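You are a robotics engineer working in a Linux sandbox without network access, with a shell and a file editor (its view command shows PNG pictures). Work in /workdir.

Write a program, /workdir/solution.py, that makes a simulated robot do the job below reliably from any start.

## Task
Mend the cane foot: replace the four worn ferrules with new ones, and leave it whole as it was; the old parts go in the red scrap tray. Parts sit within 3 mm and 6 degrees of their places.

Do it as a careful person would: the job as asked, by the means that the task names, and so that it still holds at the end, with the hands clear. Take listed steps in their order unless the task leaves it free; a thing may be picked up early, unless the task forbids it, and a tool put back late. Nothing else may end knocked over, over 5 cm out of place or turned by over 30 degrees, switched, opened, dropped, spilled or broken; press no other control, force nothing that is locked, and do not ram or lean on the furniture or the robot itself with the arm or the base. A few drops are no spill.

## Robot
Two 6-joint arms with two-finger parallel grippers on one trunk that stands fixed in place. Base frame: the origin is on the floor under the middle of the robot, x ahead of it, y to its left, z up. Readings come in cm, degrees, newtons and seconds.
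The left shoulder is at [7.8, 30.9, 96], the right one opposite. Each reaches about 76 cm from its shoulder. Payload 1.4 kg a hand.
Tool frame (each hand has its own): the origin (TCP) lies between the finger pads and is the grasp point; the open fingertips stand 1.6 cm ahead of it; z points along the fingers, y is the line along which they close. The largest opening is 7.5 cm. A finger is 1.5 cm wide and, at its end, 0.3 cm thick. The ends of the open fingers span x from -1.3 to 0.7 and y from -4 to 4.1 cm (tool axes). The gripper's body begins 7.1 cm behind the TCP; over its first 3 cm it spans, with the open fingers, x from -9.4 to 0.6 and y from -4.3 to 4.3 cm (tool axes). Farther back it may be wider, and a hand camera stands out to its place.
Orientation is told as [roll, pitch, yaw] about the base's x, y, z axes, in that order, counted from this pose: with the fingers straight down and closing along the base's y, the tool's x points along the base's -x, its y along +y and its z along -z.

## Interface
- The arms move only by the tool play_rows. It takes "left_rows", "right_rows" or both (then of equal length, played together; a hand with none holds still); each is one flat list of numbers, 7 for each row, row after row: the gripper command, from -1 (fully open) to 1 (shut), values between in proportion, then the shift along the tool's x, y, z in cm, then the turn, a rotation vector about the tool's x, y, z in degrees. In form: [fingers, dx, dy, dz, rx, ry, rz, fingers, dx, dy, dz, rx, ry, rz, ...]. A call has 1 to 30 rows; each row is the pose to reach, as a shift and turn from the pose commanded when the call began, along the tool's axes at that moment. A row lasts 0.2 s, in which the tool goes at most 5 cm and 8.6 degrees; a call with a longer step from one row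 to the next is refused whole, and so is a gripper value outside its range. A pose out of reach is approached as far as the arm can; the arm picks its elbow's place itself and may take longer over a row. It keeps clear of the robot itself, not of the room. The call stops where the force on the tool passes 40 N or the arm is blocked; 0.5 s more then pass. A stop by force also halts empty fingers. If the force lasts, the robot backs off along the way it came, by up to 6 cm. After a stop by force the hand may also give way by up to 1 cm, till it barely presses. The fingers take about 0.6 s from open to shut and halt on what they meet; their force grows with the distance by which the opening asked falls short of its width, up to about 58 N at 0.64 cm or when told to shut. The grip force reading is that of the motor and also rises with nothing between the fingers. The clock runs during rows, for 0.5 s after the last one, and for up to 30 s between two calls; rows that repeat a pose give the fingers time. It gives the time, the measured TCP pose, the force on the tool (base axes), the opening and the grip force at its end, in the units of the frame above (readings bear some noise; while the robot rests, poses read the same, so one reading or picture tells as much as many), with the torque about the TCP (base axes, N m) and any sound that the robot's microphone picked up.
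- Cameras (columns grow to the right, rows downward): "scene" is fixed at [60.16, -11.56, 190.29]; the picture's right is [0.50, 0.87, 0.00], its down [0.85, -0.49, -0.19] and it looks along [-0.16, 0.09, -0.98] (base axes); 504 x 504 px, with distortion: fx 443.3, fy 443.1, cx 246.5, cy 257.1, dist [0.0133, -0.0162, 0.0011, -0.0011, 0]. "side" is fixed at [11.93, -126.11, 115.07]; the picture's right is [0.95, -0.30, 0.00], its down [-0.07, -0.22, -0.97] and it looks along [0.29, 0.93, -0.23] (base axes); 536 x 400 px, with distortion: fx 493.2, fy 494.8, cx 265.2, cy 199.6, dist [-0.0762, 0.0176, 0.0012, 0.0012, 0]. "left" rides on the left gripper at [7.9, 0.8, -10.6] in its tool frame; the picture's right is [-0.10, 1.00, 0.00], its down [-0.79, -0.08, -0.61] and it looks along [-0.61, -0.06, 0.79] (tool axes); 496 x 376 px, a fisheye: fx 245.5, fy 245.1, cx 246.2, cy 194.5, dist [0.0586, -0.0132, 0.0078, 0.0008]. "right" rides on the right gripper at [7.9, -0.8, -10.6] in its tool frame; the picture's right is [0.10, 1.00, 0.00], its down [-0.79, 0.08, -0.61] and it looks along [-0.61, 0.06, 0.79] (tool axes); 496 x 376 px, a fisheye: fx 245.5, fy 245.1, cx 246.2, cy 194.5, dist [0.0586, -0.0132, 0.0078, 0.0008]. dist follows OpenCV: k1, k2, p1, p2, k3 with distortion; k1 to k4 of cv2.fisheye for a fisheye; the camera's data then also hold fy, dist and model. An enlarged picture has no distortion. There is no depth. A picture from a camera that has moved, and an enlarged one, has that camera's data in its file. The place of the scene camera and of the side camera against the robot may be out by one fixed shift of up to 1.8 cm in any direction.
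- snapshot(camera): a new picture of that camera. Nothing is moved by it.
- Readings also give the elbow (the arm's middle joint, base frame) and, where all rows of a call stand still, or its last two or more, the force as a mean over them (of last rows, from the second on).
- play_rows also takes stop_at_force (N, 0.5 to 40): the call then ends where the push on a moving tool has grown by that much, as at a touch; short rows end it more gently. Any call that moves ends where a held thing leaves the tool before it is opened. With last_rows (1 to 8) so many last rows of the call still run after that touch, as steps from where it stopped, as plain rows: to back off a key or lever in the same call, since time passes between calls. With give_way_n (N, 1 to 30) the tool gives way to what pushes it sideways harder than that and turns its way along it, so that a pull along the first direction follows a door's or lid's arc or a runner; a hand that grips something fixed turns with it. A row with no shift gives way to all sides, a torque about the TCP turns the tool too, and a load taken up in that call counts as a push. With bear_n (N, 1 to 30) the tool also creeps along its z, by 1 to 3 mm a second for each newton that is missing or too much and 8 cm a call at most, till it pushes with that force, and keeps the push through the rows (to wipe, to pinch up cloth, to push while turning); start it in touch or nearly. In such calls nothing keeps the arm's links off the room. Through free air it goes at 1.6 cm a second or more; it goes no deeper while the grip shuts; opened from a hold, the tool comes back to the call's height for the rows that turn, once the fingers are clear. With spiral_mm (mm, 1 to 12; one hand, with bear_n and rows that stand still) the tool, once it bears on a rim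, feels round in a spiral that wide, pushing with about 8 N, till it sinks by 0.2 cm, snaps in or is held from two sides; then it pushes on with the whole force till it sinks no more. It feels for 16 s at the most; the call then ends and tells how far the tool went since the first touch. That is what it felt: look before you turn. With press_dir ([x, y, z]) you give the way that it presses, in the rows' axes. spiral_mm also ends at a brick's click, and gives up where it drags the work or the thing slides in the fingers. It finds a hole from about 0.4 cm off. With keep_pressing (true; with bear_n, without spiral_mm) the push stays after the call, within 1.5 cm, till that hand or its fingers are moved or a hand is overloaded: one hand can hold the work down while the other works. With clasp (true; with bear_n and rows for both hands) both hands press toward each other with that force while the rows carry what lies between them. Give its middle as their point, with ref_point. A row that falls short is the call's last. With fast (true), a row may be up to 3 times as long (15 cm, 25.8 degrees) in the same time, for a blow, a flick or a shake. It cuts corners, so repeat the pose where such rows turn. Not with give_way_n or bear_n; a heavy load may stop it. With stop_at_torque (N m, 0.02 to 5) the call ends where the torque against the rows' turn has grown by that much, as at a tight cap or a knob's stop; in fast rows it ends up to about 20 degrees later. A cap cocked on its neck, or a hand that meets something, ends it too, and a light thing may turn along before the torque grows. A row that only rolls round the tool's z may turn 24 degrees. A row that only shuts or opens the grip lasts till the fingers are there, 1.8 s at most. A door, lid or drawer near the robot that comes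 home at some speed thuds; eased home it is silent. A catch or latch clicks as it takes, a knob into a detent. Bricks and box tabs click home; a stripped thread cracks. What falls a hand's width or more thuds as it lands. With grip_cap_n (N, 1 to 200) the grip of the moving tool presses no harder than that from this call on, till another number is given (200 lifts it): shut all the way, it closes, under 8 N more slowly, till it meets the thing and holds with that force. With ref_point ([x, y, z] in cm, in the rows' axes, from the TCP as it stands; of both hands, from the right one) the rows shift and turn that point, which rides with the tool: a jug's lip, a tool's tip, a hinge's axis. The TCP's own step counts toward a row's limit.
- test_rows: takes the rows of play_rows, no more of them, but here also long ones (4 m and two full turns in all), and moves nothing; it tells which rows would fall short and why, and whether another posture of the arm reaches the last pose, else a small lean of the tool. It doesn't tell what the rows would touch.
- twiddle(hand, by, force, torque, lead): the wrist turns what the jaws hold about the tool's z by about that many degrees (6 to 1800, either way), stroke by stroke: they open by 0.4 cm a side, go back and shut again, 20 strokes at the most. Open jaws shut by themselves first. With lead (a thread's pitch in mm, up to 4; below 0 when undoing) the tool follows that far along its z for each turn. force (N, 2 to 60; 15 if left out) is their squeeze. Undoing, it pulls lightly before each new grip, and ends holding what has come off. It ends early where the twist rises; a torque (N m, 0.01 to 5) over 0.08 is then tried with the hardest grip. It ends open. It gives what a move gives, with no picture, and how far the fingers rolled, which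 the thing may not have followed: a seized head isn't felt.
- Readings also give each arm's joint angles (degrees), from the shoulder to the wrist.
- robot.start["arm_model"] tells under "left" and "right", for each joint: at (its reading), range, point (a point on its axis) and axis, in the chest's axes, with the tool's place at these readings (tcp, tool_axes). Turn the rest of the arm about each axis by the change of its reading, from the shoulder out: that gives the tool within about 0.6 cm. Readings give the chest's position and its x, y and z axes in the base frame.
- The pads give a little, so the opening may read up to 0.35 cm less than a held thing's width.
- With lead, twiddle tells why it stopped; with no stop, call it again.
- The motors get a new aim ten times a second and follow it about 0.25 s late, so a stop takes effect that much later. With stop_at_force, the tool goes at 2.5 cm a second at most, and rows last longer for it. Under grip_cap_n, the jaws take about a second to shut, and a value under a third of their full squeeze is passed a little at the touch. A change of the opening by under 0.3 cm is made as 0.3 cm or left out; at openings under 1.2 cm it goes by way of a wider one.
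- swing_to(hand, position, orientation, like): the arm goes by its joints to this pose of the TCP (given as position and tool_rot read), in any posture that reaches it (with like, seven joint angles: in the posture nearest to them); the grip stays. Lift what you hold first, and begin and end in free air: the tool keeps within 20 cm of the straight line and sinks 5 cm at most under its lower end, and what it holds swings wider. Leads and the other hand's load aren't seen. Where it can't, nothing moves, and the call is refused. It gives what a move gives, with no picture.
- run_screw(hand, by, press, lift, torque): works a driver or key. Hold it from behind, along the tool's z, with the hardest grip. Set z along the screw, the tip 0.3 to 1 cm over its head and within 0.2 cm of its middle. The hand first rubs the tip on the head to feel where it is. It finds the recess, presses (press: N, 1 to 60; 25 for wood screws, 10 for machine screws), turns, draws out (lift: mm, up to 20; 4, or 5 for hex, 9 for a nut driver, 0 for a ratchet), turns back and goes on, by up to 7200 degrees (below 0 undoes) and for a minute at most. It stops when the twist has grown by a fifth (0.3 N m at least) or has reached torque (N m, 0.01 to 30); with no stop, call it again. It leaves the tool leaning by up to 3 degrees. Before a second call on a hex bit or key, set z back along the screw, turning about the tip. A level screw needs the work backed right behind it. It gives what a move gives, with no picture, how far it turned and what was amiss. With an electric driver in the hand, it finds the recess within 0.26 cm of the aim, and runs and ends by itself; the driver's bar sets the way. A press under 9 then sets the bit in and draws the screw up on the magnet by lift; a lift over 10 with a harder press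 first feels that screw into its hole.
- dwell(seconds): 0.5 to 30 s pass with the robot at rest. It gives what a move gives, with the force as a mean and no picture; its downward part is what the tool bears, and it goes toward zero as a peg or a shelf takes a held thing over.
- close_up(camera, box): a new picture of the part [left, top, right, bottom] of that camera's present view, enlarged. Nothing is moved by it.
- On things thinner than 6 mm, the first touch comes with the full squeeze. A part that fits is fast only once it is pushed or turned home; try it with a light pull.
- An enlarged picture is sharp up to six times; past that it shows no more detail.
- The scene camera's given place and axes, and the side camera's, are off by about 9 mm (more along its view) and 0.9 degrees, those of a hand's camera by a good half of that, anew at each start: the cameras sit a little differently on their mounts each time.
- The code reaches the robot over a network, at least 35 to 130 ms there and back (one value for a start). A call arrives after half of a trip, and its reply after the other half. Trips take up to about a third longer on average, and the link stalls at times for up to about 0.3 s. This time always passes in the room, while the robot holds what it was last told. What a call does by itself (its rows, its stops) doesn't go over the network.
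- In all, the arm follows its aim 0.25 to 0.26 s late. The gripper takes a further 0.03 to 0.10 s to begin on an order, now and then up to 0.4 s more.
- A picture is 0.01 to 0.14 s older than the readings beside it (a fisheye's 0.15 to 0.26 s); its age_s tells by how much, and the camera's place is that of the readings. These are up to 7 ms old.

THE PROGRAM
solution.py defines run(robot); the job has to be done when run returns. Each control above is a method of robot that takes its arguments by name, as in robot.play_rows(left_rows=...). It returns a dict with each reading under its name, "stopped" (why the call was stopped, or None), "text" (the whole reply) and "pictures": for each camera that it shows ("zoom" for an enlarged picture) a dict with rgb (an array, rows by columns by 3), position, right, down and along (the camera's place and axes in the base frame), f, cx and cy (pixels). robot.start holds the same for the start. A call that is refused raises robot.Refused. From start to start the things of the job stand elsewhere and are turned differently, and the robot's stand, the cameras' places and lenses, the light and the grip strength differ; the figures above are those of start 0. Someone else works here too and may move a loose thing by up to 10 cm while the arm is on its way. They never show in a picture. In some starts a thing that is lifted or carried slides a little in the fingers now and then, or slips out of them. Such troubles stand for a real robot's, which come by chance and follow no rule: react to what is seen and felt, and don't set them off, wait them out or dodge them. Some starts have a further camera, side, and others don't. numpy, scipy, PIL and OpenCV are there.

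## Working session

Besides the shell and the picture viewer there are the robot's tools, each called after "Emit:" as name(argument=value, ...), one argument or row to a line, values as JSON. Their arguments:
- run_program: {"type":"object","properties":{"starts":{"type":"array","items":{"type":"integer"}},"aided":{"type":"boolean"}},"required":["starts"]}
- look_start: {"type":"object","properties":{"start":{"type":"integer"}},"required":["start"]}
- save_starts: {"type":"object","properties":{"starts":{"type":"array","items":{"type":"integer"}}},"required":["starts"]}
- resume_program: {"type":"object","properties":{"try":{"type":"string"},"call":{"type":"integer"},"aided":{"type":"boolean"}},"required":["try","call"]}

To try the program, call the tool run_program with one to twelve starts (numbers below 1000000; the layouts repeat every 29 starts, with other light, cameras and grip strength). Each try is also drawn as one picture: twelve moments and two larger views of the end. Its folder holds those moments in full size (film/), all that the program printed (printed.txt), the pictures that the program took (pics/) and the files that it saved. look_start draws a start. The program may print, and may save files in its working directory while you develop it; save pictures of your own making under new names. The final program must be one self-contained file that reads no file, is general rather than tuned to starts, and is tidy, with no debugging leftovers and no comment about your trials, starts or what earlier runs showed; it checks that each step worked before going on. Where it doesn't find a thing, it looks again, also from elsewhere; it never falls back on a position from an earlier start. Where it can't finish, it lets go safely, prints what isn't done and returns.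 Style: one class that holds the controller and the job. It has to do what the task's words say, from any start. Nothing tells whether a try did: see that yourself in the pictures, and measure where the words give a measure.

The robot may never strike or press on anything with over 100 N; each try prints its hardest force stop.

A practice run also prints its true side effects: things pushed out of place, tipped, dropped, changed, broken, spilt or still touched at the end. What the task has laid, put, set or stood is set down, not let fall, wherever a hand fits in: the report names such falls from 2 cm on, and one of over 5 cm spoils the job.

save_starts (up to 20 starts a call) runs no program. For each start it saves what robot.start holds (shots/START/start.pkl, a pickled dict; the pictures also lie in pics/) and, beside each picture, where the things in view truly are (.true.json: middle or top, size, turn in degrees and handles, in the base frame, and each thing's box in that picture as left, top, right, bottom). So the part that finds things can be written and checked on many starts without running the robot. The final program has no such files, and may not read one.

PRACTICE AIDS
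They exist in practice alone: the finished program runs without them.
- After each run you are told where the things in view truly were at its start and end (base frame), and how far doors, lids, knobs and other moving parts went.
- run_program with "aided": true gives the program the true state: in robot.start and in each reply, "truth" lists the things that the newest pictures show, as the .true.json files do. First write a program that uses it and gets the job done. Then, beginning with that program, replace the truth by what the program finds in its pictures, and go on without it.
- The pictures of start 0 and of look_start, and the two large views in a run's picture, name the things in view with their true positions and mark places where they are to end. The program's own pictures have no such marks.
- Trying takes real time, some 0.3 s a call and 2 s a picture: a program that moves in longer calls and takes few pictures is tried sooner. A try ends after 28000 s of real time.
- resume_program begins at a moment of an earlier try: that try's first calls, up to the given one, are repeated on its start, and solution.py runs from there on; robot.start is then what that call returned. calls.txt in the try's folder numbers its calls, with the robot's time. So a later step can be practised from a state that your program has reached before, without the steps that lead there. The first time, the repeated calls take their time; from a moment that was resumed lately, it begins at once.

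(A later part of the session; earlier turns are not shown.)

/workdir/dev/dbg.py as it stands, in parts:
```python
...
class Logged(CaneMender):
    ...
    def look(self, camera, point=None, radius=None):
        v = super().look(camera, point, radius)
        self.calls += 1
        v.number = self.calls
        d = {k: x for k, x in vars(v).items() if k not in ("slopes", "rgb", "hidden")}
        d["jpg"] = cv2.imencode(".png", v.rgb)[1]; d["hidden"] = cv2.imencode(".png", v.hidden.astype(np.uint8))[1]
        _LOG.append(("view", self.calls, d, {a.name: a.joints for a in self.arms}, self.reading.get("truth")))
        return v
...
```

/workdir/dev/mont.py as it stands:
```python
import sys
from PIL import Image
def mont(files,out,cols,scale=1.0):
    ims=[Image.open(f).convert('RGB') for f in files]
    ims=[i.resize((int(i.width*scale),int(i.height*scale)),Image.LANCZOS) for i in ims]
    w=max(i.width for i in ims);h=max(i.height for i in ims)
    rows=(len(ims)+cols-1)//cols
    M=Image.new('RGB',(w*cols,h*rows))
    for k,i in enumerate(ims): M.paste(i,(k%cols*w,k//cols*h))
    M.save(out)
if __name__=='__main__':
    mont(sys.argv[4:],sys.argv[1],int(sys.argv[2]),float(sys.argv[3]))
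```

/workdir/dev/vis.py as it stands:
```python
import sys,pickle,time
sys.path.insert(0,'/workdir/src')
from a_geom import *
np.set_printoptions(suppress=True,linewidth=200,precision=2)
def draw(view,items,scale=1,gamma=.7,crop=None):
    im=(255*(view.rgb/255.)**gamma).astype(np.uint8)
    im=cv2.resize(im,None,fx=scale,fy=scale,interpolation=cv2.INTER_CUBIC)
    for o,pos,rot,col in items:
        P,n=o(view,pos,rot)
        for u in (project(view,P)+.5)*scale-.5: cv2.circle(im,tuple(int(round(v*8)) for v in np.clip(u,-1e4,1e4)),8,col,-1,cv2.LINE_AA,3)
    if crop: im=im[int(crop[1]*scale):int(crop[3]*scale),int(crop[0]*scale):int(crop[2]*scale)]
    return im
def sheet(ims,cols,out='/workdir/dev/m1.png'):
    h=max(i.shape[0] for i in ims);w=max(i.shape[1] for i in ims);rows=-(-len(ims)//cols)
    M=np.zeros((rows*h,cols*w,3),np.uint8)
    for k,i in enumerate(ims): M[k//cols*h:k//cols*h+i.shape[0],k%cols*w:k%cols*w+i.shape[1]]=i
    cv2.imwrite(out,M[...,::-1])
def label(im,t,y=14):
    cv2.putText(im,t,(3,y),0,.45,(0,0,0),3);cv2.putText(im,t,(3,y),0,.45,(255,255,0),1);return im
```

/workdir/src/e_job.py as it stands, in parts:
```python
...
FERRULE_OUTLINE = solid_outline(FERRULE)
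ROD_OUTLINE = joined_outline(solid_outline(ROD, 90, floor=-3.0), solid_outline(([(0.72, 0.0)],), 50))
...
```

Emit:
run_program(
  starts=[0,2],
  aided=true,
)

```text
start 0: the program ran to its end; ended at 253 s after 191 calls; force stops 0; side effects: none; picture: runs/007_start0/film.png
truly, at the start (base frame, cm): new ferrule middle [47.9, 19.8, 75.4], turned 174.0 degrees; new ferrule middle [51.4, 45.6, 75.4], turned 38.0 degrees; new ferrule middle [41.2, 43.3, 75.4], turned 124.0 degrees; new ferrule middle [60.8, -2.0, 75.4], turned -102.0 degrees; worn ferrule middle [42.5, -14.5, 84.4], turned -90.0 degrees; worn ferrule middle [54.5, -14.5, 84.4], turned -90.0 degrees; worn ferrule middle [42.5, -31.5, 84.4], turned -90.0 degrees; worn ferrule middle [54.5, -31.5, 84.4], turned -90.0 degrees; red scrap tray top [53.0, -44.5, 74.4], turned -90.0 degrees; peg board middle [48.9, 34.3, 75.3], turned -91.0 degrees; scrap tray middle [53.0, -44.5, 75.7], turned -90.0 degrees
truly, at the end (base frame, cm): new ferrule middle [47.9, 19.8, 75.4], turned 174.0 degrees; new ferrule middle [51.4, 45.6, 75.4], turned 38.0 degrees; new ferrule middle [41.2, 43.3, 75.4], turned 124.0 degrees; new ferrule middle [60.8, -2.0, 75.4], turned -102.0 degrees; worn ferrule middle [52.4, -42.2, 76.4], turned -98.0 degrees; worn ferrule middle [59.7, -42.6, 76.4], turned -90.0 degrees; worn ferrule middle [46.3, -42.0, 76.4], turned -90.0 degrees; worn ferrule middle [55.9, -46.2, 76.4], turned -90.0 degrees; red scrap tray top [53.0, -44.5, 74.4], turned -90.0 degrees; peg board middle [48.9, 34.3, 75.3], turned -91.0 degrees; scrap tray middle [53.0, -44.5, 75.7], turned -90.0 degrees
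  -> left hold [1.19 0.   0.82] [-1.   -0.   -0.09] cpu 0.0
    176 t234 l at [51.26 54.12 82.15] t 26 az 90 miss [0.04 0.09 0.04] F [-8.1, -3.0, -0.2] w 7.49
      fit#177 ferrule 0.43 at [49.06 53.18 75.48] d [-2.17 -0.14 -0.37] axis [ 0.   -0.87 -0.5 ]
      fit#177 ferrule 0.40 at [49.02 53.25 75.63] d [-2.21 -0.08 -0.21] axis [-0.03 -0.92 -0.4 ]
Trying again, since a ferrule is no longer where it lay
recover #177 t234
    178 t236 l at [51.28 54.12 85.17] t 26 az 91 miss [ 0.02  0.   -0.98] F [0.2, 1.0, -3.9] w 7.49 touch
survey #178 t236
    179 t239 l at [ 21.24  45.28 102.39] t 18 az 45 miss [-0.05 -0.03 -0.19] F [3.9, 1.2, 2.7] w 7.49
      fit#181 ferrule 0.94 at [52.28 46.8  75.13] d [ 0.28 -0.2  -0.16] axis [-0.78  0.62  0.12]
      fit#182 ferrule 0.94 at [48.53 20.48 75.25] d [-0.14 -0.52 -0.04] axis [0.36 0.93 0.12]
      fit#183 ferrule 0.95 at [42.01 44.12 75.94] d [ 0.34 -0.21  0.65] axis [-0.26 -0.96  0.13]
      fit#184 ferrule 0.91 at [61.38 -1.69 75.06] d [ 0.38 -0.36 -0.23] axis [-0.6   0.78  0.18]
      fit#185 ferrule 0.62 at [51.2  53.52 75.45] d [0.2  0.52 0.16] axis [0.   0.87 0.49]
      fit#186 ferrule 0.93 at [ 52.49 -42.17  75.3 ] d [-0.17 -0.17  0.01] axis [-0.   -0.01  1.  ]
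      fit#186 ferrule 0.88 at [ 55.99 -46.29  75.13] d [-0.01  0.04 -0.15] axis [-0. -0.  1.]
      fit#187 ferrule 0.92 at [ 59.88 -43.17  75.12] d [-0.46 -0.51 -0.16] axis [-0.03 -0.25 -0.97]
   loose [([52.3, 46.7, 75.3], 'new'), ([48.5, 20.5, 75.2], 'new'), ([41.9, 44.5, 75.2], 'new'), ([61.4, -1.7, 75.3], 'new'), ([51.2, 53.3, 75.8], 'worn'), ([52.5, -42.1, 75.8], 'worn'), ([56.0, -46.1, 75.8], 'worn'), ([59.9, -42.9, 76.1], 'worn')] tray [ 53.17 -43.99  73.79] board [49.33 34.67 73.79]
fetch #187 t239 [51.23 53.3  75.82]
plan_pick #187 t239 [51.23 53.3  75.82]
   -> left hold [1.2 0.  0.7] [-1. -0. -0.] cpu 0.0
    188 t247 l at [51.12 54.1  81.84] t 29 az 90 miss [-0.11  0.1  -0.18] F [-9.6, -2.7, 0.5] w 7.49
      fit#189 ferrule 0.44 at [48.74 53.8  74.72] d [-2.49  0.49 -1.1 ] axis [-0.01 -0.85 -0.52]
      fit#189 ferrule 0.41 at [48.74 53.7  75.03] d [-2.49  0.4  -0.78] axis [-0.02 -0.9  -0.43]
Trying again, since a ferrule is no longer where it lay
recover #189 t247
    190 t250 l at [51.09 54.07 85.05] t 29 az 90 miss [-0.03 -0.03 -0.79] F [-1.0, 0.3, -3.4] w 7.49 touch
    191 t252 l at [ 21.29  45.26 102.68] t 18 az 45 miss [ 0.   -0.05  0.1 ] F [4.3, 0.7, 3.2] w 7.49
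['bare', 'bare', 'bare', 'bare']
END calls 191 t 252 cpu 77 wall 543

start 2: the program ran to its end; ended at 236 s after 175 calls; force stops 0; side effects: none; picture: runs/007_start2/film.png
truly, at the start (base frame, cm): new ferrule middle [49.9, 21.8, 75.4], turned -118.0 degrees; new ferrule middle [44.4, 21.5, 75.4], turned 133.0 degrees; new ferrule middle [45.6, 43.8, 75.4], turned 39.0 degrees; new ferrule middle [54.9, 5.7, 75.4], turned -139.0 degrees; worn ferrule middle [42.5, -14.5, 84.4], turned -90.0 degrees; worn ferrule middle [54.5, -14.5, 84.4], turned -90.0 degrees; worn ferrule middle [42.5, -31.5, 84.4], turned -90.0 degrees; worn ferrule middle [54.5, -31.5, 84.4], turned -90.0 degrees; red scrap tray top [55.7, -40.3, 74.4], turned 102.0 degrees; peg board middle [50.0, 32.0, 75.3], turned -90.0 degrees; scrap tray middle [55.7, -40.3, 75.7], turned 102.0 degrees
truly, at the end (base frame, cm): new ferrule middle [49.9, 21.8, 75.4], turned -118.0 degrees; new ferrule middle [44.4, 21.5, 75.4], turned 133.0 degrees; new ferrule middle [45.6, 43.8, 75.4], turned 39.0 degrees; new ferrule middle [54.9, 5.7, 75.4], turned -139.0 degrees; worn ferrule middle [55.5, -41.7, 76.4], turned -98.0 degrees; worn ferrule middle [53.0, -36.1, 76.4], turned -74.0 degrees; worn ferrule middle [49.1, -40.8, 76.4], turned -90.0 degrees; worn ferrule middle [62.5, -40.2, 76.4], turned -87.0 degrees; red scrap tray top [56.0, -40.3, 74.4], turned 102.0 degrees; peg board middle [50.0, 32.0, 75.3], turned -90.0 degrees; scrap tray middle [56.0, -40.3, 75.7], turned 102.0 degrees
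6.1 ]
   -> left hold [-0.17  0.    1.1 ] [ 0.09 -0.    1.  ] cpu 0.1
    161 t218 l at [34.84 47.03 82.04] t 13 az 2 miss [-0.08 -0.01 -0.09] F [0.0, 0.8, 3.0] w 7.5
      fit#162 ferrule 0.29 at [33.85 46.21 75.06] d [-1.47 -0.84 -1.04] axis [ 0.23 -0.1  -0.97]
      fit#162 ferrule 0.43 at [34.07 45.64 75.66] d [-1.25 -1.41 -0.44] axis [-0.04  1.    0.02]
Trying again, since a ferrule is no longer where it lay
recover #162 t218
    163 t220 l at [34.82 47.01 85.84] t 12 az 2 miss [-0.02 -0.02 -0.2 ] F [-0.4, 0.4, -2.8] w 7.5 touch
survey #163 t220
    164 t223 l at [ 21.21  45.2  102.5 ] t 18 az 45 miss [-0.1  -0.11 -0.06] F [0.6, -0.6, -4.2] w 7.5
      fit#166 ferrule 0.95 at [44.43 43.92 75.19] d [-0.24  0.25 -0.23] axis [ 0.41 -0.9   0.14]
      fit#167 ferrule 0.94 at [49.11 21.87 75.18] d [ 0.11 -0.13 -0.24] axis [-0.74  0.65  0.16]
      fit#167 ferrule 0.95 at [43.66 21.47 75.2 ] d [-0.34 -0.2  -0.22] axis [0.99 0.07 0.11]
      fit#168 ferrule 0.93 at [54.47  5.81 75.  ] d [ 0.14 -0.52 -0.42] axis [-0.03  0.99  0.16]
      fit#169 ferrule 0.60 at [35.21 47.23 75.52] d [-0.12  0.23  0.1 ] axis [-0.02  0.86  0.5 ]
      fit#169 ferrule 0.51 at [37.16 52.7  75.68] d [0.16 0.7  0.26] axis [-0.4  -0.91  0.07]
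      fit#170 ferrule 0.97 at [ 56.2  -41.89  75.32] d [-0.13 -0.56 -0.1 ] axis [ 0. -0.  1.]
      fit#171 ferrule 0.55 at [ 14.2  -46.39  75.54] d [-0.8  -0.39  0.12] axis [0.96 0.23 0.18]
   loose [([44.4, 43.8, 75.4], 'new'), ([49.1, 21.8, 75.4], 'new'), ([43.6, 21.4, 75.4], 'new'), ([54.4, 5.8, 75.4], 'new'), ([35.2, 47.0, 76.0], 'worn'), ([37.2, 52.8, 75.4], 'worn'), ([56.0, -41.7, 75.9], 'worn'), ([14.2, -46.4, 75.5], 'new')] tray [ 56.19 -39.81  73.92] board [49.   32.   73.92]
fetch #171 t223 [35.16 47.02 75.96]
plan_pick #171 t223 [35.16 47.02 75.96]
   -> left hold [1.12 0.   1.18] [-0.94 -0.   -0.34] cpu 0.0
    172 t231 l at [35.17 47.96 82.35] t 10 az 91 miss [0.03 0.05 0.03] F [0.6, 0.9, 2.9] w 7.5
      fit#173 ferrule 0.36 at [36.38 46.71 76.42] d [ 1.21 -0.31  0.46] axis [-0.1   0.89  0.45]
      fit#173 ferrule 0.33 at [36.32 46.28 76.67] d [ 1.16 -0.74  0.71] axis [-0.06  0.98  0.2 ]
Trying again, since a ferrule is no longer where it lay
recover #173 t231
    174 t233 l at [35.26 48.   86.09] t 10 az 92 miss [ 0.09  0.04 -0.26] F [0.0, -0.5, -3.4] w 7.5 touch
    175 t236 l at [ 21.37  45.5  102.6 ] t 18 az 45 miss [0.06 0.19 0.04] F [3.5, 0.6, 2.1] w 7.5
['bare', 'bare', 'bare', 'bare']
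END calls 175 t 236 cpu 74 wall 512
```

```bash
cd /workdir; head -130 runs/007_start0/printed.txt | cut -c1-170
```

```text
      fit#-1 fingers 0.68 at [0.02 0.16 0.28] d [0.02 0.16 0.28] axis [-0. -0.  1.]
      fit#-1 fingers 0.71 at [ 0.83 -0.39 -0.18] d [ 0.83 -0.39 -0.18] axis [-0.  0.  1.]
find_cane #0 t0
    1 t3 l at [ 21.41  45.3  102.51] t 18 az 45 miss [ 0.12 -0.01 -0.07] F [2.2, 2.6, 3.2] w 7.49
    2 t5 r at [ 21.45 -45.3  102.54] t 18 az -45 miss [ 0.15  0.01 -0.04] F [3.9, -2.4, 3.5] w 7.49
      fit#4 ferrule 0.69 at [ 43.56 -29.36  84.22] d [0.28 0.04 0.19] axis [ 0. -0.  1.]
      fit#4 ferrule 0.56 at [ 43.66 -12.38  84.16] d [0.01 0.02 0.12] axis [-0. -0.  1.]
      fit#4 ferrule 0.77 at [ 55.66 -12.48  83.98] d [ 0.01  0.19 -0.05] axis [ 0. -0.  1.]
      fit#4 ferrule 0.72 at [ 55.54 -29.43  83.88] d [ 0.27  0.24 -0.16] axis [-0.  0.  1.]
register #4 t5
    5 t8 r at [ 42.86 -29.54  94.55] t 12 az -0 miss [-0.24 -0.15  0.1 ] F [-7.4, -1.2, -2.7] w 7.49
      fit#6 ferrule 0.86 at [ 42.39 -31.25  84.18] d [-1.14 -1.86  0.24] axis [ 0.03 -0.01  1.  ]
    7 t10 r at [ 41.89 -31.35  90.57] t 12 az -0 miss [-0.07 -0.1  -0.12] F [5.9, -0.5, 1.2] w 7.49
      fit#8 ferrule 0.80 at [ 42.72 -31.35  84.19] d [ 0.33 -0.11  0.01] axis [ 0.02 -0.02  1.  ]
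   shift [-0.81 -1.97  0.25] cane [ 48.77 -22.89  73.79] tray namespace(pos=array([ 53.11, -43.93,  73.79]), yaw=np.float64(-0.010600877742626934), share=1.0)
pull_off #8 t10 [ 42.72 -31.35  84.19]
    9 t12 r at [ 42.42 -31.37  90.51] t 12 az 0 miss [ 0.13 -0.02 -0.19] F [-7.6, 0.5, -1.2] w 7.49
      fit#10 ferrule 0.80 at [ 42.5  -31.37  84.18] d [-0.22 -0.01 -0.01] axis [ 0.03 -0.02  1.  ]
    11 t14 r at [ 42.08 -31.3   85.67] t 10 az -0 miss [-0.03  0.09 -0.03] F [-0.2, 0.4, 2.7] w 4.81
      HEARD 13 None ['heard: pop']
    13 t18 r at [ 42.01 -31.65  91.52] t 9 az -0 miss [-0.1  -0.14 -0.11] F [-0.3, 0.3, -3.5] w 3.07 touch
scrap #13 t18
    14 t22 r at [ 46.02 -42.08  83.77] t 10 az -0 miss [-0.23 -0.22  0.02] F [0.7, 0.9, 3.2] w 3.07
    16 t24 r at [ 46.   -41.71  77.72] t 9 az 0 miss [-0.25  0.15  0.17] F [0.8, -0.6, 4.1] w 3.07 touch
    18 t27 r at [ 46.3  -41.49  83.27] t 9 az 0 miss [ 0.02  0.24 -0.32] F [-0.2, -1.3, -4.0] w 4.19
pull_off #18 t27 [ 42.82 -14.36  84.19]
    19 t30 r at [ 42.5  -14.48  90.87] t 12 az 22 miss [0.08 0.04 0.17] F [8.2, 2.2, 1.3] w 7.49
      fit#20 ferrule 0.86 at [ 42.36 -14.61  84.23] d [-0.47 -0.25  0.04] axis [ 0.03 -0.01  1.  ]
    21 t32 r at [ 41.93 -14.82  85.63] t 10 az 23 miss [-0.08 -0.04 -0.12] F [-0.1, 0.8, 1.6] w 4.78
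      HEARD 23 None ['heard: pop']
    23 t36 r at [ 41.91 -15.12  91.38] t 10 az 23 miss [-0.15 -0.14 -0.22] F [-0.5, 1.3, -4.2] w 3.07 touch
scrap #23 t36
    24 t40 r at [ 51.74 -42.11  83.47] t 10 az 15 miss [-0.09 -0.09 -0.28] F [0.1, 0.3, 1.8] w 3.07
    26 t42 r at [ 51.92 -42.03  77.85] t 10 az 15 miss [ 0.09 -0.01  0.3 ] F [-1.4, 0.4, 2.8] w 3.07 touch
    28 t45 r at [ 51.91 -41.92  83.98] t 11 az 15 miss [-0.14  0.11  0.14] F [-2.0, 0.6, -4.4] w 4.16
pull_off #28 t45 [ 54.72 -31.43  84.19]
    29 t46 r at [ 54.02 -31.39  90.85] t 17 az 0 miss [-0.26  0.04  0.2 ] F [1.8, -1.4, -1.9] w 7.46
      fit#30 ferrule 0.78 at [ 54.55 -31.33  84.24] d [-0.17  0.1   0.05] axis [ 0.03 -0.02  1.  ]
    31 t49 r at [ 54.24 -31.28  86.08] t 17 az -0 miss [0.09 0.09 0.37] F [1.4, -0.5, 3.4] w 4.76
    32 t50 r at [ 54.17 -31.28  85.8 ] t 17 az 0 miss [0.02 0.09 0.09] F [-0.6, 1.0, 3.0] w 4.76 touch
      HEARD 34 None ['heard: pop']
    34 t54 r at [ 54.43 -31.63  91.78] t 18 az 0 miss [ 0.26 -0.03  0.01] F [-0.2, 1.1, -2.3] w 3.09 touch
scrap #34 t54
    35 t57 r at [ 55.24 -46.11  83.77] t 20 az -0 miss [-0.14 -0.15  0.09] F [-0.1, 0.7, 2.8] w 3.09
    37 t59 r at [ 55.4  -45.92  77.84] t 20 az 0 miss [0.02 0.04 0.36] F [2.0, -0.8, 5.0] w 3.09 touch
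    39 t62 r at [ 55.76 -45.99  83.48] t 21 az 0 miss [ 0.07  0.02 -0.35] F [0.3, -0.8, -3.1] w 4.19
pull_off #39 t62 [ 54.82 -14.43  84.19]
    40 t66 r at [ 54.26 -14.3   90.45] t 24 az 15 miss [-0.13  0.24 -0.16] F [0.8, -0.1, 2.7] w 7.49
      fit#41 ferrule 0.76 at [ 54.73 -14.61  84.13] d [-0.09 -0.18 -0.05] axis [ 0.03 -0.02  1.  ]
    42 t68 r at [ 54.43 -14.61  85.93] t 23 az 15 miss [0.09 0.14 0.37] F [-0.4, 0.1, 2.8] w 4.78
    43 t68 r at [ 54.48 -14.64  85.86] t 23 az 15 miss [0.14 0.11 0.3 ] F [-5.4, -0.3, 1.3] w 4.78 touch
      HEARD 45 None ['heard: pop']
    45 t73 r at [ 54.69 -14.81  92.11] t 24 az 16 miss [0.13 0.05 0.29] F [-2.9, -0.8, -3.8] w 3.09 touch
scrap #45 t73
    46 t76 r at [ 58.81 -42.44  83.41] t 29 az 15 miss [-0.24 -0.29 -0.26] F [-0.8, 0.6, 2.4] w 3.09
    48 t78 r at [ 59.17 -42.34  78.  ] t 30 az 15 miss [ 0.12 -0.19  0.53] F [-0.2, -0.1, 3.2] w 3.09 touch
    50 t81 r at [ 59.37 -42.31  83.83] t 31 az 14 miss [0.19 0.03 0.02] F [-0.7, 0.3, -3.4] w 4.21
survey #50 t81
    51 t85 r at [ 21.3  -45.   103.07] t 20 az -45 miss [0.   0.31 0.49] F [2.9, -1.4, 2.0] w 4.21
      fit#53 ferrule 0.94 at [52.28 46.82 75.1 ] d [ 0.28 -0.18 -0.19] axis [-0.78  0.62  0.12]
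      fit#54 ferrule 0.94 at [48.54 20.46 75.3 ] d [-0.13 -0.54  0.02] axis [0.36 0.92 0.13]
      fit#55 ferrule 0.94 at [42.01 44.11 75.96] d [ 0.35 -0.22  0.67] axis [-0.26 -0.96  0.14]
      fit#56 ferrule 0.91 at [61.38 -1.7  75.09] d [ 0.38 -0.36 -0.19] axis [-0.6   0.78  0.18]
      fit#57 ferrule 0.63 at [51.21 53.53 75.44] d [0.21 0.53 0.16] axis [-0.    0.87  0.5 ]
      fit#58 ferrule 0.93 at [ 52.5  -42.18  75.29] d [-0.17 -0.18  0.  ] axis [-0.   -0.01  1.  ]
      fit#58 ferrule 0.88 at [ 55.99 -46.28  75.19] d [-0.01  0.06 -0.1 ] axis [-0. -0.  1.]
      fit#59 ferrule 0.92 at [ 59.88 -43.1   75.28] d [-0.45 -0.44 -0.  ] axis [-0.04 -0.26 -0.96]
   loose [([52.3, 46.7, 75.3], 'new'), ([48.5, 20.5, 75.2], 'new'), ([41.9, 44.5, 75.2], 'new'), ([61.4, -1.7, 75.3], 'new'), ([51.2, 53.3, 75.8], 'worn'), ([52.5, -42.1,
fetch #59 t85 [51.24 53.3  75.82]
plan_pick #59 t85 [51.24 53.3  75.82]
   -> left hold [1.2 0.  0.7] [-1. -0. -0.] cpu 0.0
    60 t93 l at [51.45 54.06 82.3 ] t 30 az 90 miss [0.22 0.07 0.27] F [-10.6, -3.2, -0.4] w 7.49
      fit#61 ferrule 0.44 at [48.95 53.6  74.97] d [-2.29  0.29 -0.86] axis [-0.01 -0.85 -0.52]
      fit#61 ferrule 0.41 at [48.94 53.77 75.  ] d [-2.29  0.47 -0.82] axis [-0.01 -0.92 -0.39]
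Trying again, since a ferrule is no longer where it lay
recover #61 t93
    62 t95 l at [51.04 53.79 85.25] t 29 az 90 miss [-0.41 -0.27 -1.05] F [0.4, 1.5, -3.0] w 7.49 touch
survey #62 t95
    63 t98 l at [ 20.94  45.26 102.66] t 17 az 45 miss [-0.35 -0.05  0.08] F [4.4, 1.0, 2.7] w 7.49
      fit#65 ferrule 0.94 at [52.26 46.84 75.09] d [ 0.26 -0.16 -0.19] axis [-0.75  0.41  0.52]
      fit#66 ferrule 0.94 at [48.53 20.47 75.28] d [-0.13 -0.53 -0.  ] axis [0.36 0.93 0.12]
      fit#67 ferrule 0.94 at [42.   44.11 75.97] d [0.33 0.11 0.68] axis [-0.26 -0.95  0.14]
      fit#68 ferrule 0.91 at [61.38 -1.69 75.08] d [ 0.38 -0.36 -0.2 ] axis [-0.6   0.78  0.18]
      fit#69 ferrule 0.63 at [51.21 53.51 75.45] d [-0.12  0.51  0.16] axis [-0.01  0.87  0.49]
      fit#70 ferrule 0.94 at [ 52.49 -42.21  75.17] d [-0.17 -0.21 -0.12] axis [-0.   -0.01  1.  ]
      fit#70 ferrule 0.88 at [ 55.99 -46.3   75.13] d [-0.01  0.03 -0.16] axis [-0.  0.  1.]
      fit#71 ferrule 0.89 at [ 59.83 -42.64  75.17] d [-0.51  0.02 -0.11] axis [-0. -0.  1.]
   loose [([52.3, 46.4, 75.8], 'new'), ([48.5, 20.5, 75.2], 'new'), ([41.9, 44.5, 75.3], 'new'), ([61.4, -1.7, 75.3], 'new'), ([51.2, 53.3, 75.8], 'worn'), ([52.5, -42.1,
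fetch #71 t98 [51.24 53.3  75.81]
plan_pick #71 t98 [51.24 53.3  75.81]
   -> left hold [1.2 0.  0.7] [-1. -0. -0.] cpu 0.1
    72 t108 l at [51.48 53.84 81.94] t 29 az 90 miss [ 0.25 -0.17 -0.06] F [-11.2, -3.2, 0.2] w 7.49
      fit#73 ferrule 0.47 at [49.   52.08 76.66] d [-2.24 -1.22  0.85] axis [ 0.04 -0.8  -0.59]
      fit#73 ferrule 0.39 at [48.99 52.8  75.92] d [-2.25 -0.5   0.11] axis [-0.14  0.84  0.52]
plan_pick #73 t108 [49.   52.08 76.66]
   -> left hold [-1.47  0.    0.11] [ 0.91 -0.    0.42] cpu 0.0
    74 t110 l at [48.79 50.54 80.96] t 11 az 93 miss [-0.27 -0.08 -0.51] F [5.8, 2.5, -1.0] w 7.49
      fit#75 ferrule 0.42 at [47.34 52.59 76.33] d [-1.66  0.51 -0.33] axis [-0.04 -0.76 -0.65]
      fit#75 ferrule 0.45 at [47.28 52.93 75.97] d [-1.72  0.85 -0.69] axis [-0.09 -0.91 -0.41]
Trying again, since a ferrule is no longer where it lay
recover #75 t110
    76 t113 l at [48.91 50.5  84.72] t 11 az 93 miss [ 0.12 -0.04 -0.24] F [0.2, -0.7, -2.9] w 7.49 touch
survey #76 t113
    77 t116 l at [ 21.14  44.98 102.4 ] t 18 az 45 miss [-0.15 -0.33 -0.18] F [3.3, 0.7, 2.8] w 7.49
      fit#79 ferrule 0.94 at [52.28 46.79 75.15] d [ 0.28 -0.21 -0.14] axis [-0.78  0.62  0.12]
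      fit#80 ferrule 0.94 at [48.54 20.46 75.32] d [-0.13 -0.54  0.03] axis [0.36 0.92 0.13]
      fit#81 ferrule 0.95 at [42.02 44.1  75.99] d [ 0.35 -0.24  0.7 ] axis [-0.26 -0.96  0.14]
      fit#82 ferrule 0.91 at [61.38 -1.7  75.13] d [ 0.38 -0.36 -0.16] axis [-0.6   0.78  0.18]
      fit#83 ferrule 0.64 at [51.22 53.52 75.52] d [-0.12  0.52  0.24] axis [-0.01  0.85  0.52]
      fit#84 ferrule 0.94 at [ 52.49 -42.18  75.28] d [-0.17 -0.18 -0.  ] axis [-0.   -0.01  1.  ]
      fit#84 ferrule 0.88 at [ 55.99 -46.28  75.19] d [-0.01  0.05 -0.1 ] axis [-0. -0.  1.]
      fit#85 ferrule 0.89 at [ 59.83 -42.63  75.2 ] d [-0.51  0.03 -0.08] axis [-0. -0.  1.]
   loose [([52.3, 46.7, 75.2], 'new'), ([48.5, 20.5, 75.2], 'new'), ([41.9, 44.5, 75.2], 'new'), ([61.4, -1.7, 75.3], 'new'), ([51.2, 53.3, 75.9], 'worn'), ([52.5, -42.1,
fetch #85 t116 [51.24 53.32 75.85]
plan_pick #85 t116 [51.24 53.32 75.85]
   -> left hold [1.19 0.   0.82] [-1.   -0.   -0.09] cpu 0.0
    86 t125 l at [51.19 53.96 82.48] t 27 az 91 miss [-0.04 -0.07  0.36] F [-9.7, -4.3, 0.6] w 7.49
      fit#87 ferrule 0.43 at [48.89 53.28 75.43] d [-2.35 -0.05 -0.42] axis [-0.03 -0.79 -0.61]
      fit#87 ferrule 0.45 at [48.26 51.82 76.19] d [-2.98 -1.51  0.33] axis [0.99 0.07 0.08]
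Trying again, since a ferrule is no longer where it lay
recover #87 t125
    88 t127 l at [51.31 54.01 85.92] t 27 az 91 miss [ 0.12  0.05 -0.56] F [0.4, 0.3, -3.8] w 7.49 touch
survey #88 t127
    89 t130 l at [ 21.07  45.42 102.78] t 18 az 45 miss [-0.22  0.11  0.2 ] F [4.0, 0.6, 2.3] w 7.49
      fit#91 ferrule 0.94 at [52.27 46.81 75.11] d [ 0.27 -0.19 -0.18] axis [-0.78  0.62  0.12]
      fit#92 ferrule 0.94 at [48.53 20.47 75.26] d [-0.14 -0.53 -0.02] axis [0.36 0.93 0.12]
      fit#93 ferrule 0.95 at [42.02 44.11 75.98] d [ 0.35 -0.23  0.69] axis [-0.25 -0.96  0.15]
      fit#94 ferrule 0.91 at [61.39 -1.7  75.12] d [ 0.05 -0.03 -0.16] axis [-0.6   0.78  0.18]
      fit#95 ferrule 0.64 at [51.21 53.53 75.47] d [0.21 0.53 0.18] axis [-0.    0.86  0.51]
      fit#96 ferrule 0.93 at [ 52.5  -42.18  75.28] d [-0.17 -0.18 -0.  ] axis [-0.   -0.01  1.  ]
```

View /workdir/runs/007_start0/film.png

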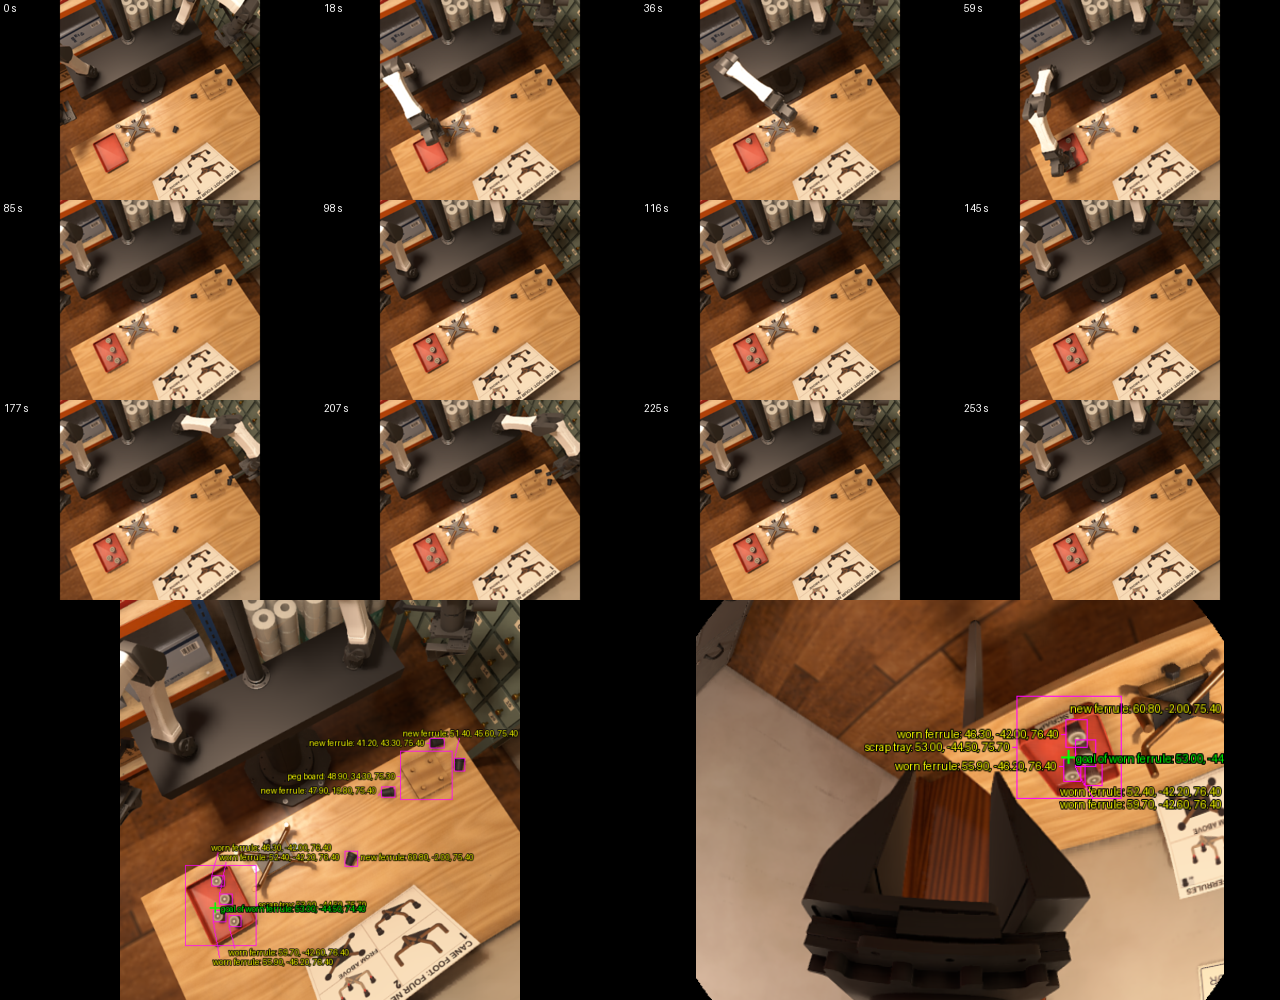

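```bash
cd /workdir; cat > dev/lg.py <<'E'
import sys,pickle,glob
sys.path.insert(0,'/workdir/src');sys.path.insert(0,'/workdir/dev')
from e_job import *
import e_job
from vis import draw,sheet,label
def load(run):
    L=pickle.load(open(glob.glob(f'/workdir/runs/{run}*/log.pkl' if '_' not in run else f'/workdir/runs/{run}/log.pkl')[0],'rb'))
    V={}
    for e in L:
        if e[0]=='view':
            d=dict(e[2]);d['rgb']=cv2.imdecode(d.pop('jpg'),1);d['hidden']=cv2.imdecode(d['hidden'],0).astype(np.float32);d['slopes']={}
            V[e[1]]=Record(**d,joints=e[3],truth=e[4])
    F=[Record(n=e[1],kind=e[2],args=e[3],**e[4]) for e in L if e[0]=='fit']
    P=[e for e in L if e[0]=='play']
    return V,F,P
def outline_of(f): return FERRULE_OUTLINE if f.kind=='ferrule' else ROD_OUTLINE
def show(V,F,ns,size=320,gamma=.7,plain=False):
    ims=[]
    for n in ns:
        v=V[n];fs=[f for f in F if f.n==n]
        im=draw(v,[] if plain else [(outline_of(f),f.pos,f.rot,(0,255,0) if f.kind=='ferrule' else (0,255,255)) for f in fs],size/v.rgb.shape[1],gamma)
        ims.append(label(im,f'{n} '+' '.join(f'{f.score:.2f}' for f in fs)))
    return ims
if __name__=='__main__':
    ims=[];size=int(sys.argv[2])
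    for a in sys.argv[3:]:
        if '_' in a: V,F,P=load(a)
        else: ims+=show(V,F,[abs(int(a))],size,plain=a[0]=='-')
    sheet(ims,int(sys.argv[1]))
E
python dev/lg.py 4 330 007_start0 53 54 55 56 57 58 59 61 007_start2 169 170 171 173
```

```text
Traceback (most recent call last):
  File "/workdir/dev/lg.py", line 27, in <module>
    if '_' in a: V,F,P=load(a)
                       ~~~~^^^
  File "/workdir/dev/lg.py", line 7, in load
    L=pickle.load(open(glob.glob(f'/workdir/runs/{run}*/log.pkl' if '_' not in run else f'/workdir/runs/{run}/log.pkl')[0],'rb'))
                       ~~~~~~~~~~~~~~~~~~~~~~~~~~~~~~~~~~~~~~~~~~~~~~~~~~~~~~~~~~~~~~~~~~~~~~~~~~~~~~~~~~~~~~~~~~~~~~~~^^^
IndexError: list index out of range
```

View /workdir/dev/m1.png

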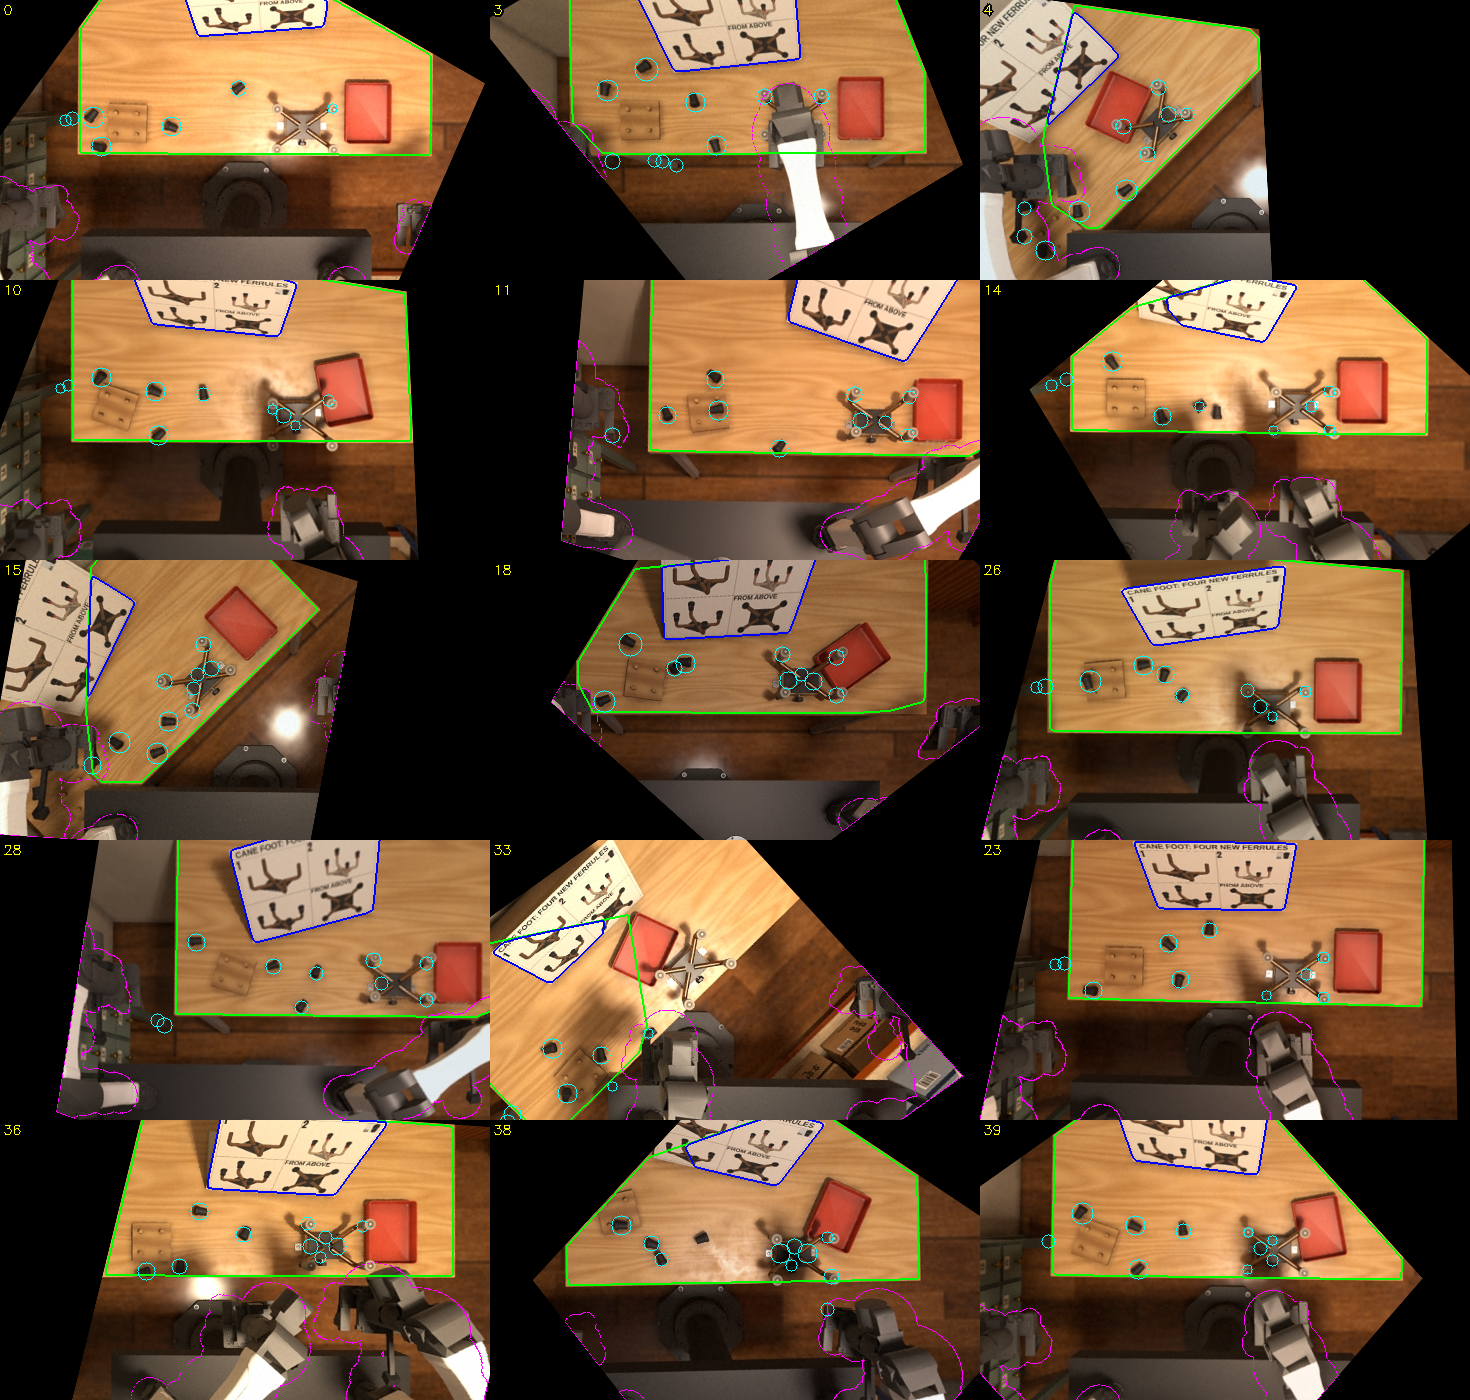

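```bash
cd /workdir; ls -la runs/007_start0 runs/007_start2 runs/006_start0 | head -40; ls runs/007_start0/pics | head -8; ls runs/007_start0/pics | wc -l; cat runs/007_start0/pics/053_zoom.json 2>/dev/null | head -c 600; head -20 runs/007_start0/calls.txt | cut -c1-200; df -h /workdir | tail -1
```

```text
runs/006_start0:
total 1476
drwxr-xr-x 3 agent agent    4096 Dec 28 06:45 .
drwxr-xr-x 8 agent agent    4096 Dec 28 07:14 ..
-rw-r--r-- 1 agent agent    2868 Jan  1  1970 calls.txt
drwxr-xr-x 2 agent agent    4096 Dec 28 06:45 film
-rw-r--r-- 1 agent agent 1083530 Jan  1  1970 film.png
-rw-r--r-- 1 agent agent  391542 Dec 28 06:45 log.pkl
-rw-r--r-- 1 agent agent    4984 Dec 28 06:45 printed.txt
-rw-r--r-- 1 agent agent    4873 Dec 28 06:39 solution.py

runs/007_start0:
total 1256
drwxr-xr-x 4 agent agent    4096 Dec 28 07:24 .
drwxr-xr-x 8 agent agent    4096 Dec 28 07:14 ..
-rw-r--r-- 1 agent agent    3908 Jan  1  1970 calls.txt
drwxr-xr-x 2 agent agent    4096 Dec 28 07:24 film
-rw-r--r-- 1 agent agent 1144996 Jan  1  1970 film.png
drwxr-xr-x 2 agent agent   12288 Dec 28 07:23 pics
-rw-r--r-- 1 agent agent   26194 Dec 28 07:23 printed.txt
-rw-r--r-- 1 agent agent   75878 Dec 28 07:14 solution.py

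runs/007_start2:
total 1296
drwxr-xr-x 4 agent agent    4096 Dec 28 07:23 .
drwxr-xr-x 8 agent agent    4096 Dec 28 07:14 ..
-rw-r--r-- 1 agent agent    3573 Jan  1  1970 calls.txt
drwxr-xr-x 2 agent agent    4096 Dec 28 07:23 film
-rw-r--r-- 1 agent agent 1184088 Jan  1  1970 film.png
drwxr-xr-x 2 agent agent   12288 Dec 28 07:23 pics
-rw-r--r-- 1 agent agent   24781 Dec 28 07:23 printed.txt
-rw-r--r-- 1 agent agent   75878 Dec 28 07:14 solution.py
000_left.json
000_left.png
000_right.json
000_right.png
000_scene.json
000_scene.png
000_side.json
000_side.png
238
1 2.8 s play_rows
2 5.2 s play_rows
3 5.2 s snapshot
4 5.4 s close_up
5 8.5 s play_rows
6 8.5 s close_up
7 10.2 s play_rows
8 10.2 s close_up
9 12.5 s play_rows
10 12.5 s close_up
11 14.3 s play_rows
12 15.5 s play_rows
13 18.5 s play_rows
14 21.7 s play_rows
15 21.8 s snapshot
16 23.7 s play_rows
17 24.9 s play_rows
18 26.6 s play_rows
19 29.8 s play_rows
20 29.8 s close_up
/dev/vda        252G  1.8G   80G   3% /
```

```bash
cd /workdir; python - <<'E'
s=open('dev/dbg.py').read()
s=s.replace('''d["jpg"] = cv2.imencode(".png", v.rgb)[1]; ''','')
open('dev/dbg.py','w').write(s)
s=open('dev/lg.py').read()
s=s.replace("d['rgb']=cv2.imdecode(d.pop('jpg'),1)","d['rgb']=cv2.imread(glob.glob(f'/workdir/runs/{run}/pics/{e[1]:03d}_*.png')[0])[...,::-1].copy()")
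s=s.replace("glob.glob(f'/workdir/runs/{run}*/log.pkl' if '_' not in run else f'/workdir/runs/{run}/log.pkl')[0]","f'/workdir/runs/{run}/log.pkl'")
open('dev/lg.py','w').write(s)
E
P=runs/007_start0/pics; Q=runs/007_start2/pics; python dev/mont.py dev/m1.png 4 0.7 $P/053_zoom.png $P/054_zoom.png $P/055_zoom.png $P/057_zoom.png $P/058_zoom.png $P/061_zoom.png $P/010_zoom.png $P/015_right.png $Q/169_zoom.png $Q/170_zoom.png $Q/171_zoom.png $Q/164_scene.png $Q/165_scene.png 2>&1 | tail -1;  python dev/mont.py dev/m1.png 4 0.7 $P/053_zoom.png $P/054_zoom.png $P/055_zoom.png $P/057_zoom.png $P/058_zoom.png $P/061_zoom.png $P/010_zoom.png $P/015_right.png $Q/169_zoom.png $Q/170_zoom.png $Q/171_zoom.png $Q/165_scene.png; du -sh runs/007_start0
```

```text
FileNotFoundError: [Errno 2] No such file or directory: 'runs/007_start0/pics/053_zoom.png'
45M	runs/007_start0Traceback (most recent call last):
  File "/workdir/dev/mont.py", line 12, in <module>
    mont(sys.argv[4:],sys.argv[1],int(sys.argv[2]),float(sys.argv[3]))
    ~~~~^^^^^^^^^^^^^^^^^^^^^^^^^^^^^^^^^^^^^^^^^^^^^^^^^^^^^^^^^^^^^^
  File "/workdir/dev/mont.py", line 4, in mont
    ims=[Image.open(f).convert('RGB') for f in files]
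         ~~~~~~~~~~^^^
    fp = builtins.open(filename, "rb")
FileNotFoundError: [Errno 2] No such file or directory: 'runs/007_start0/pics/053_zoom.png'
```

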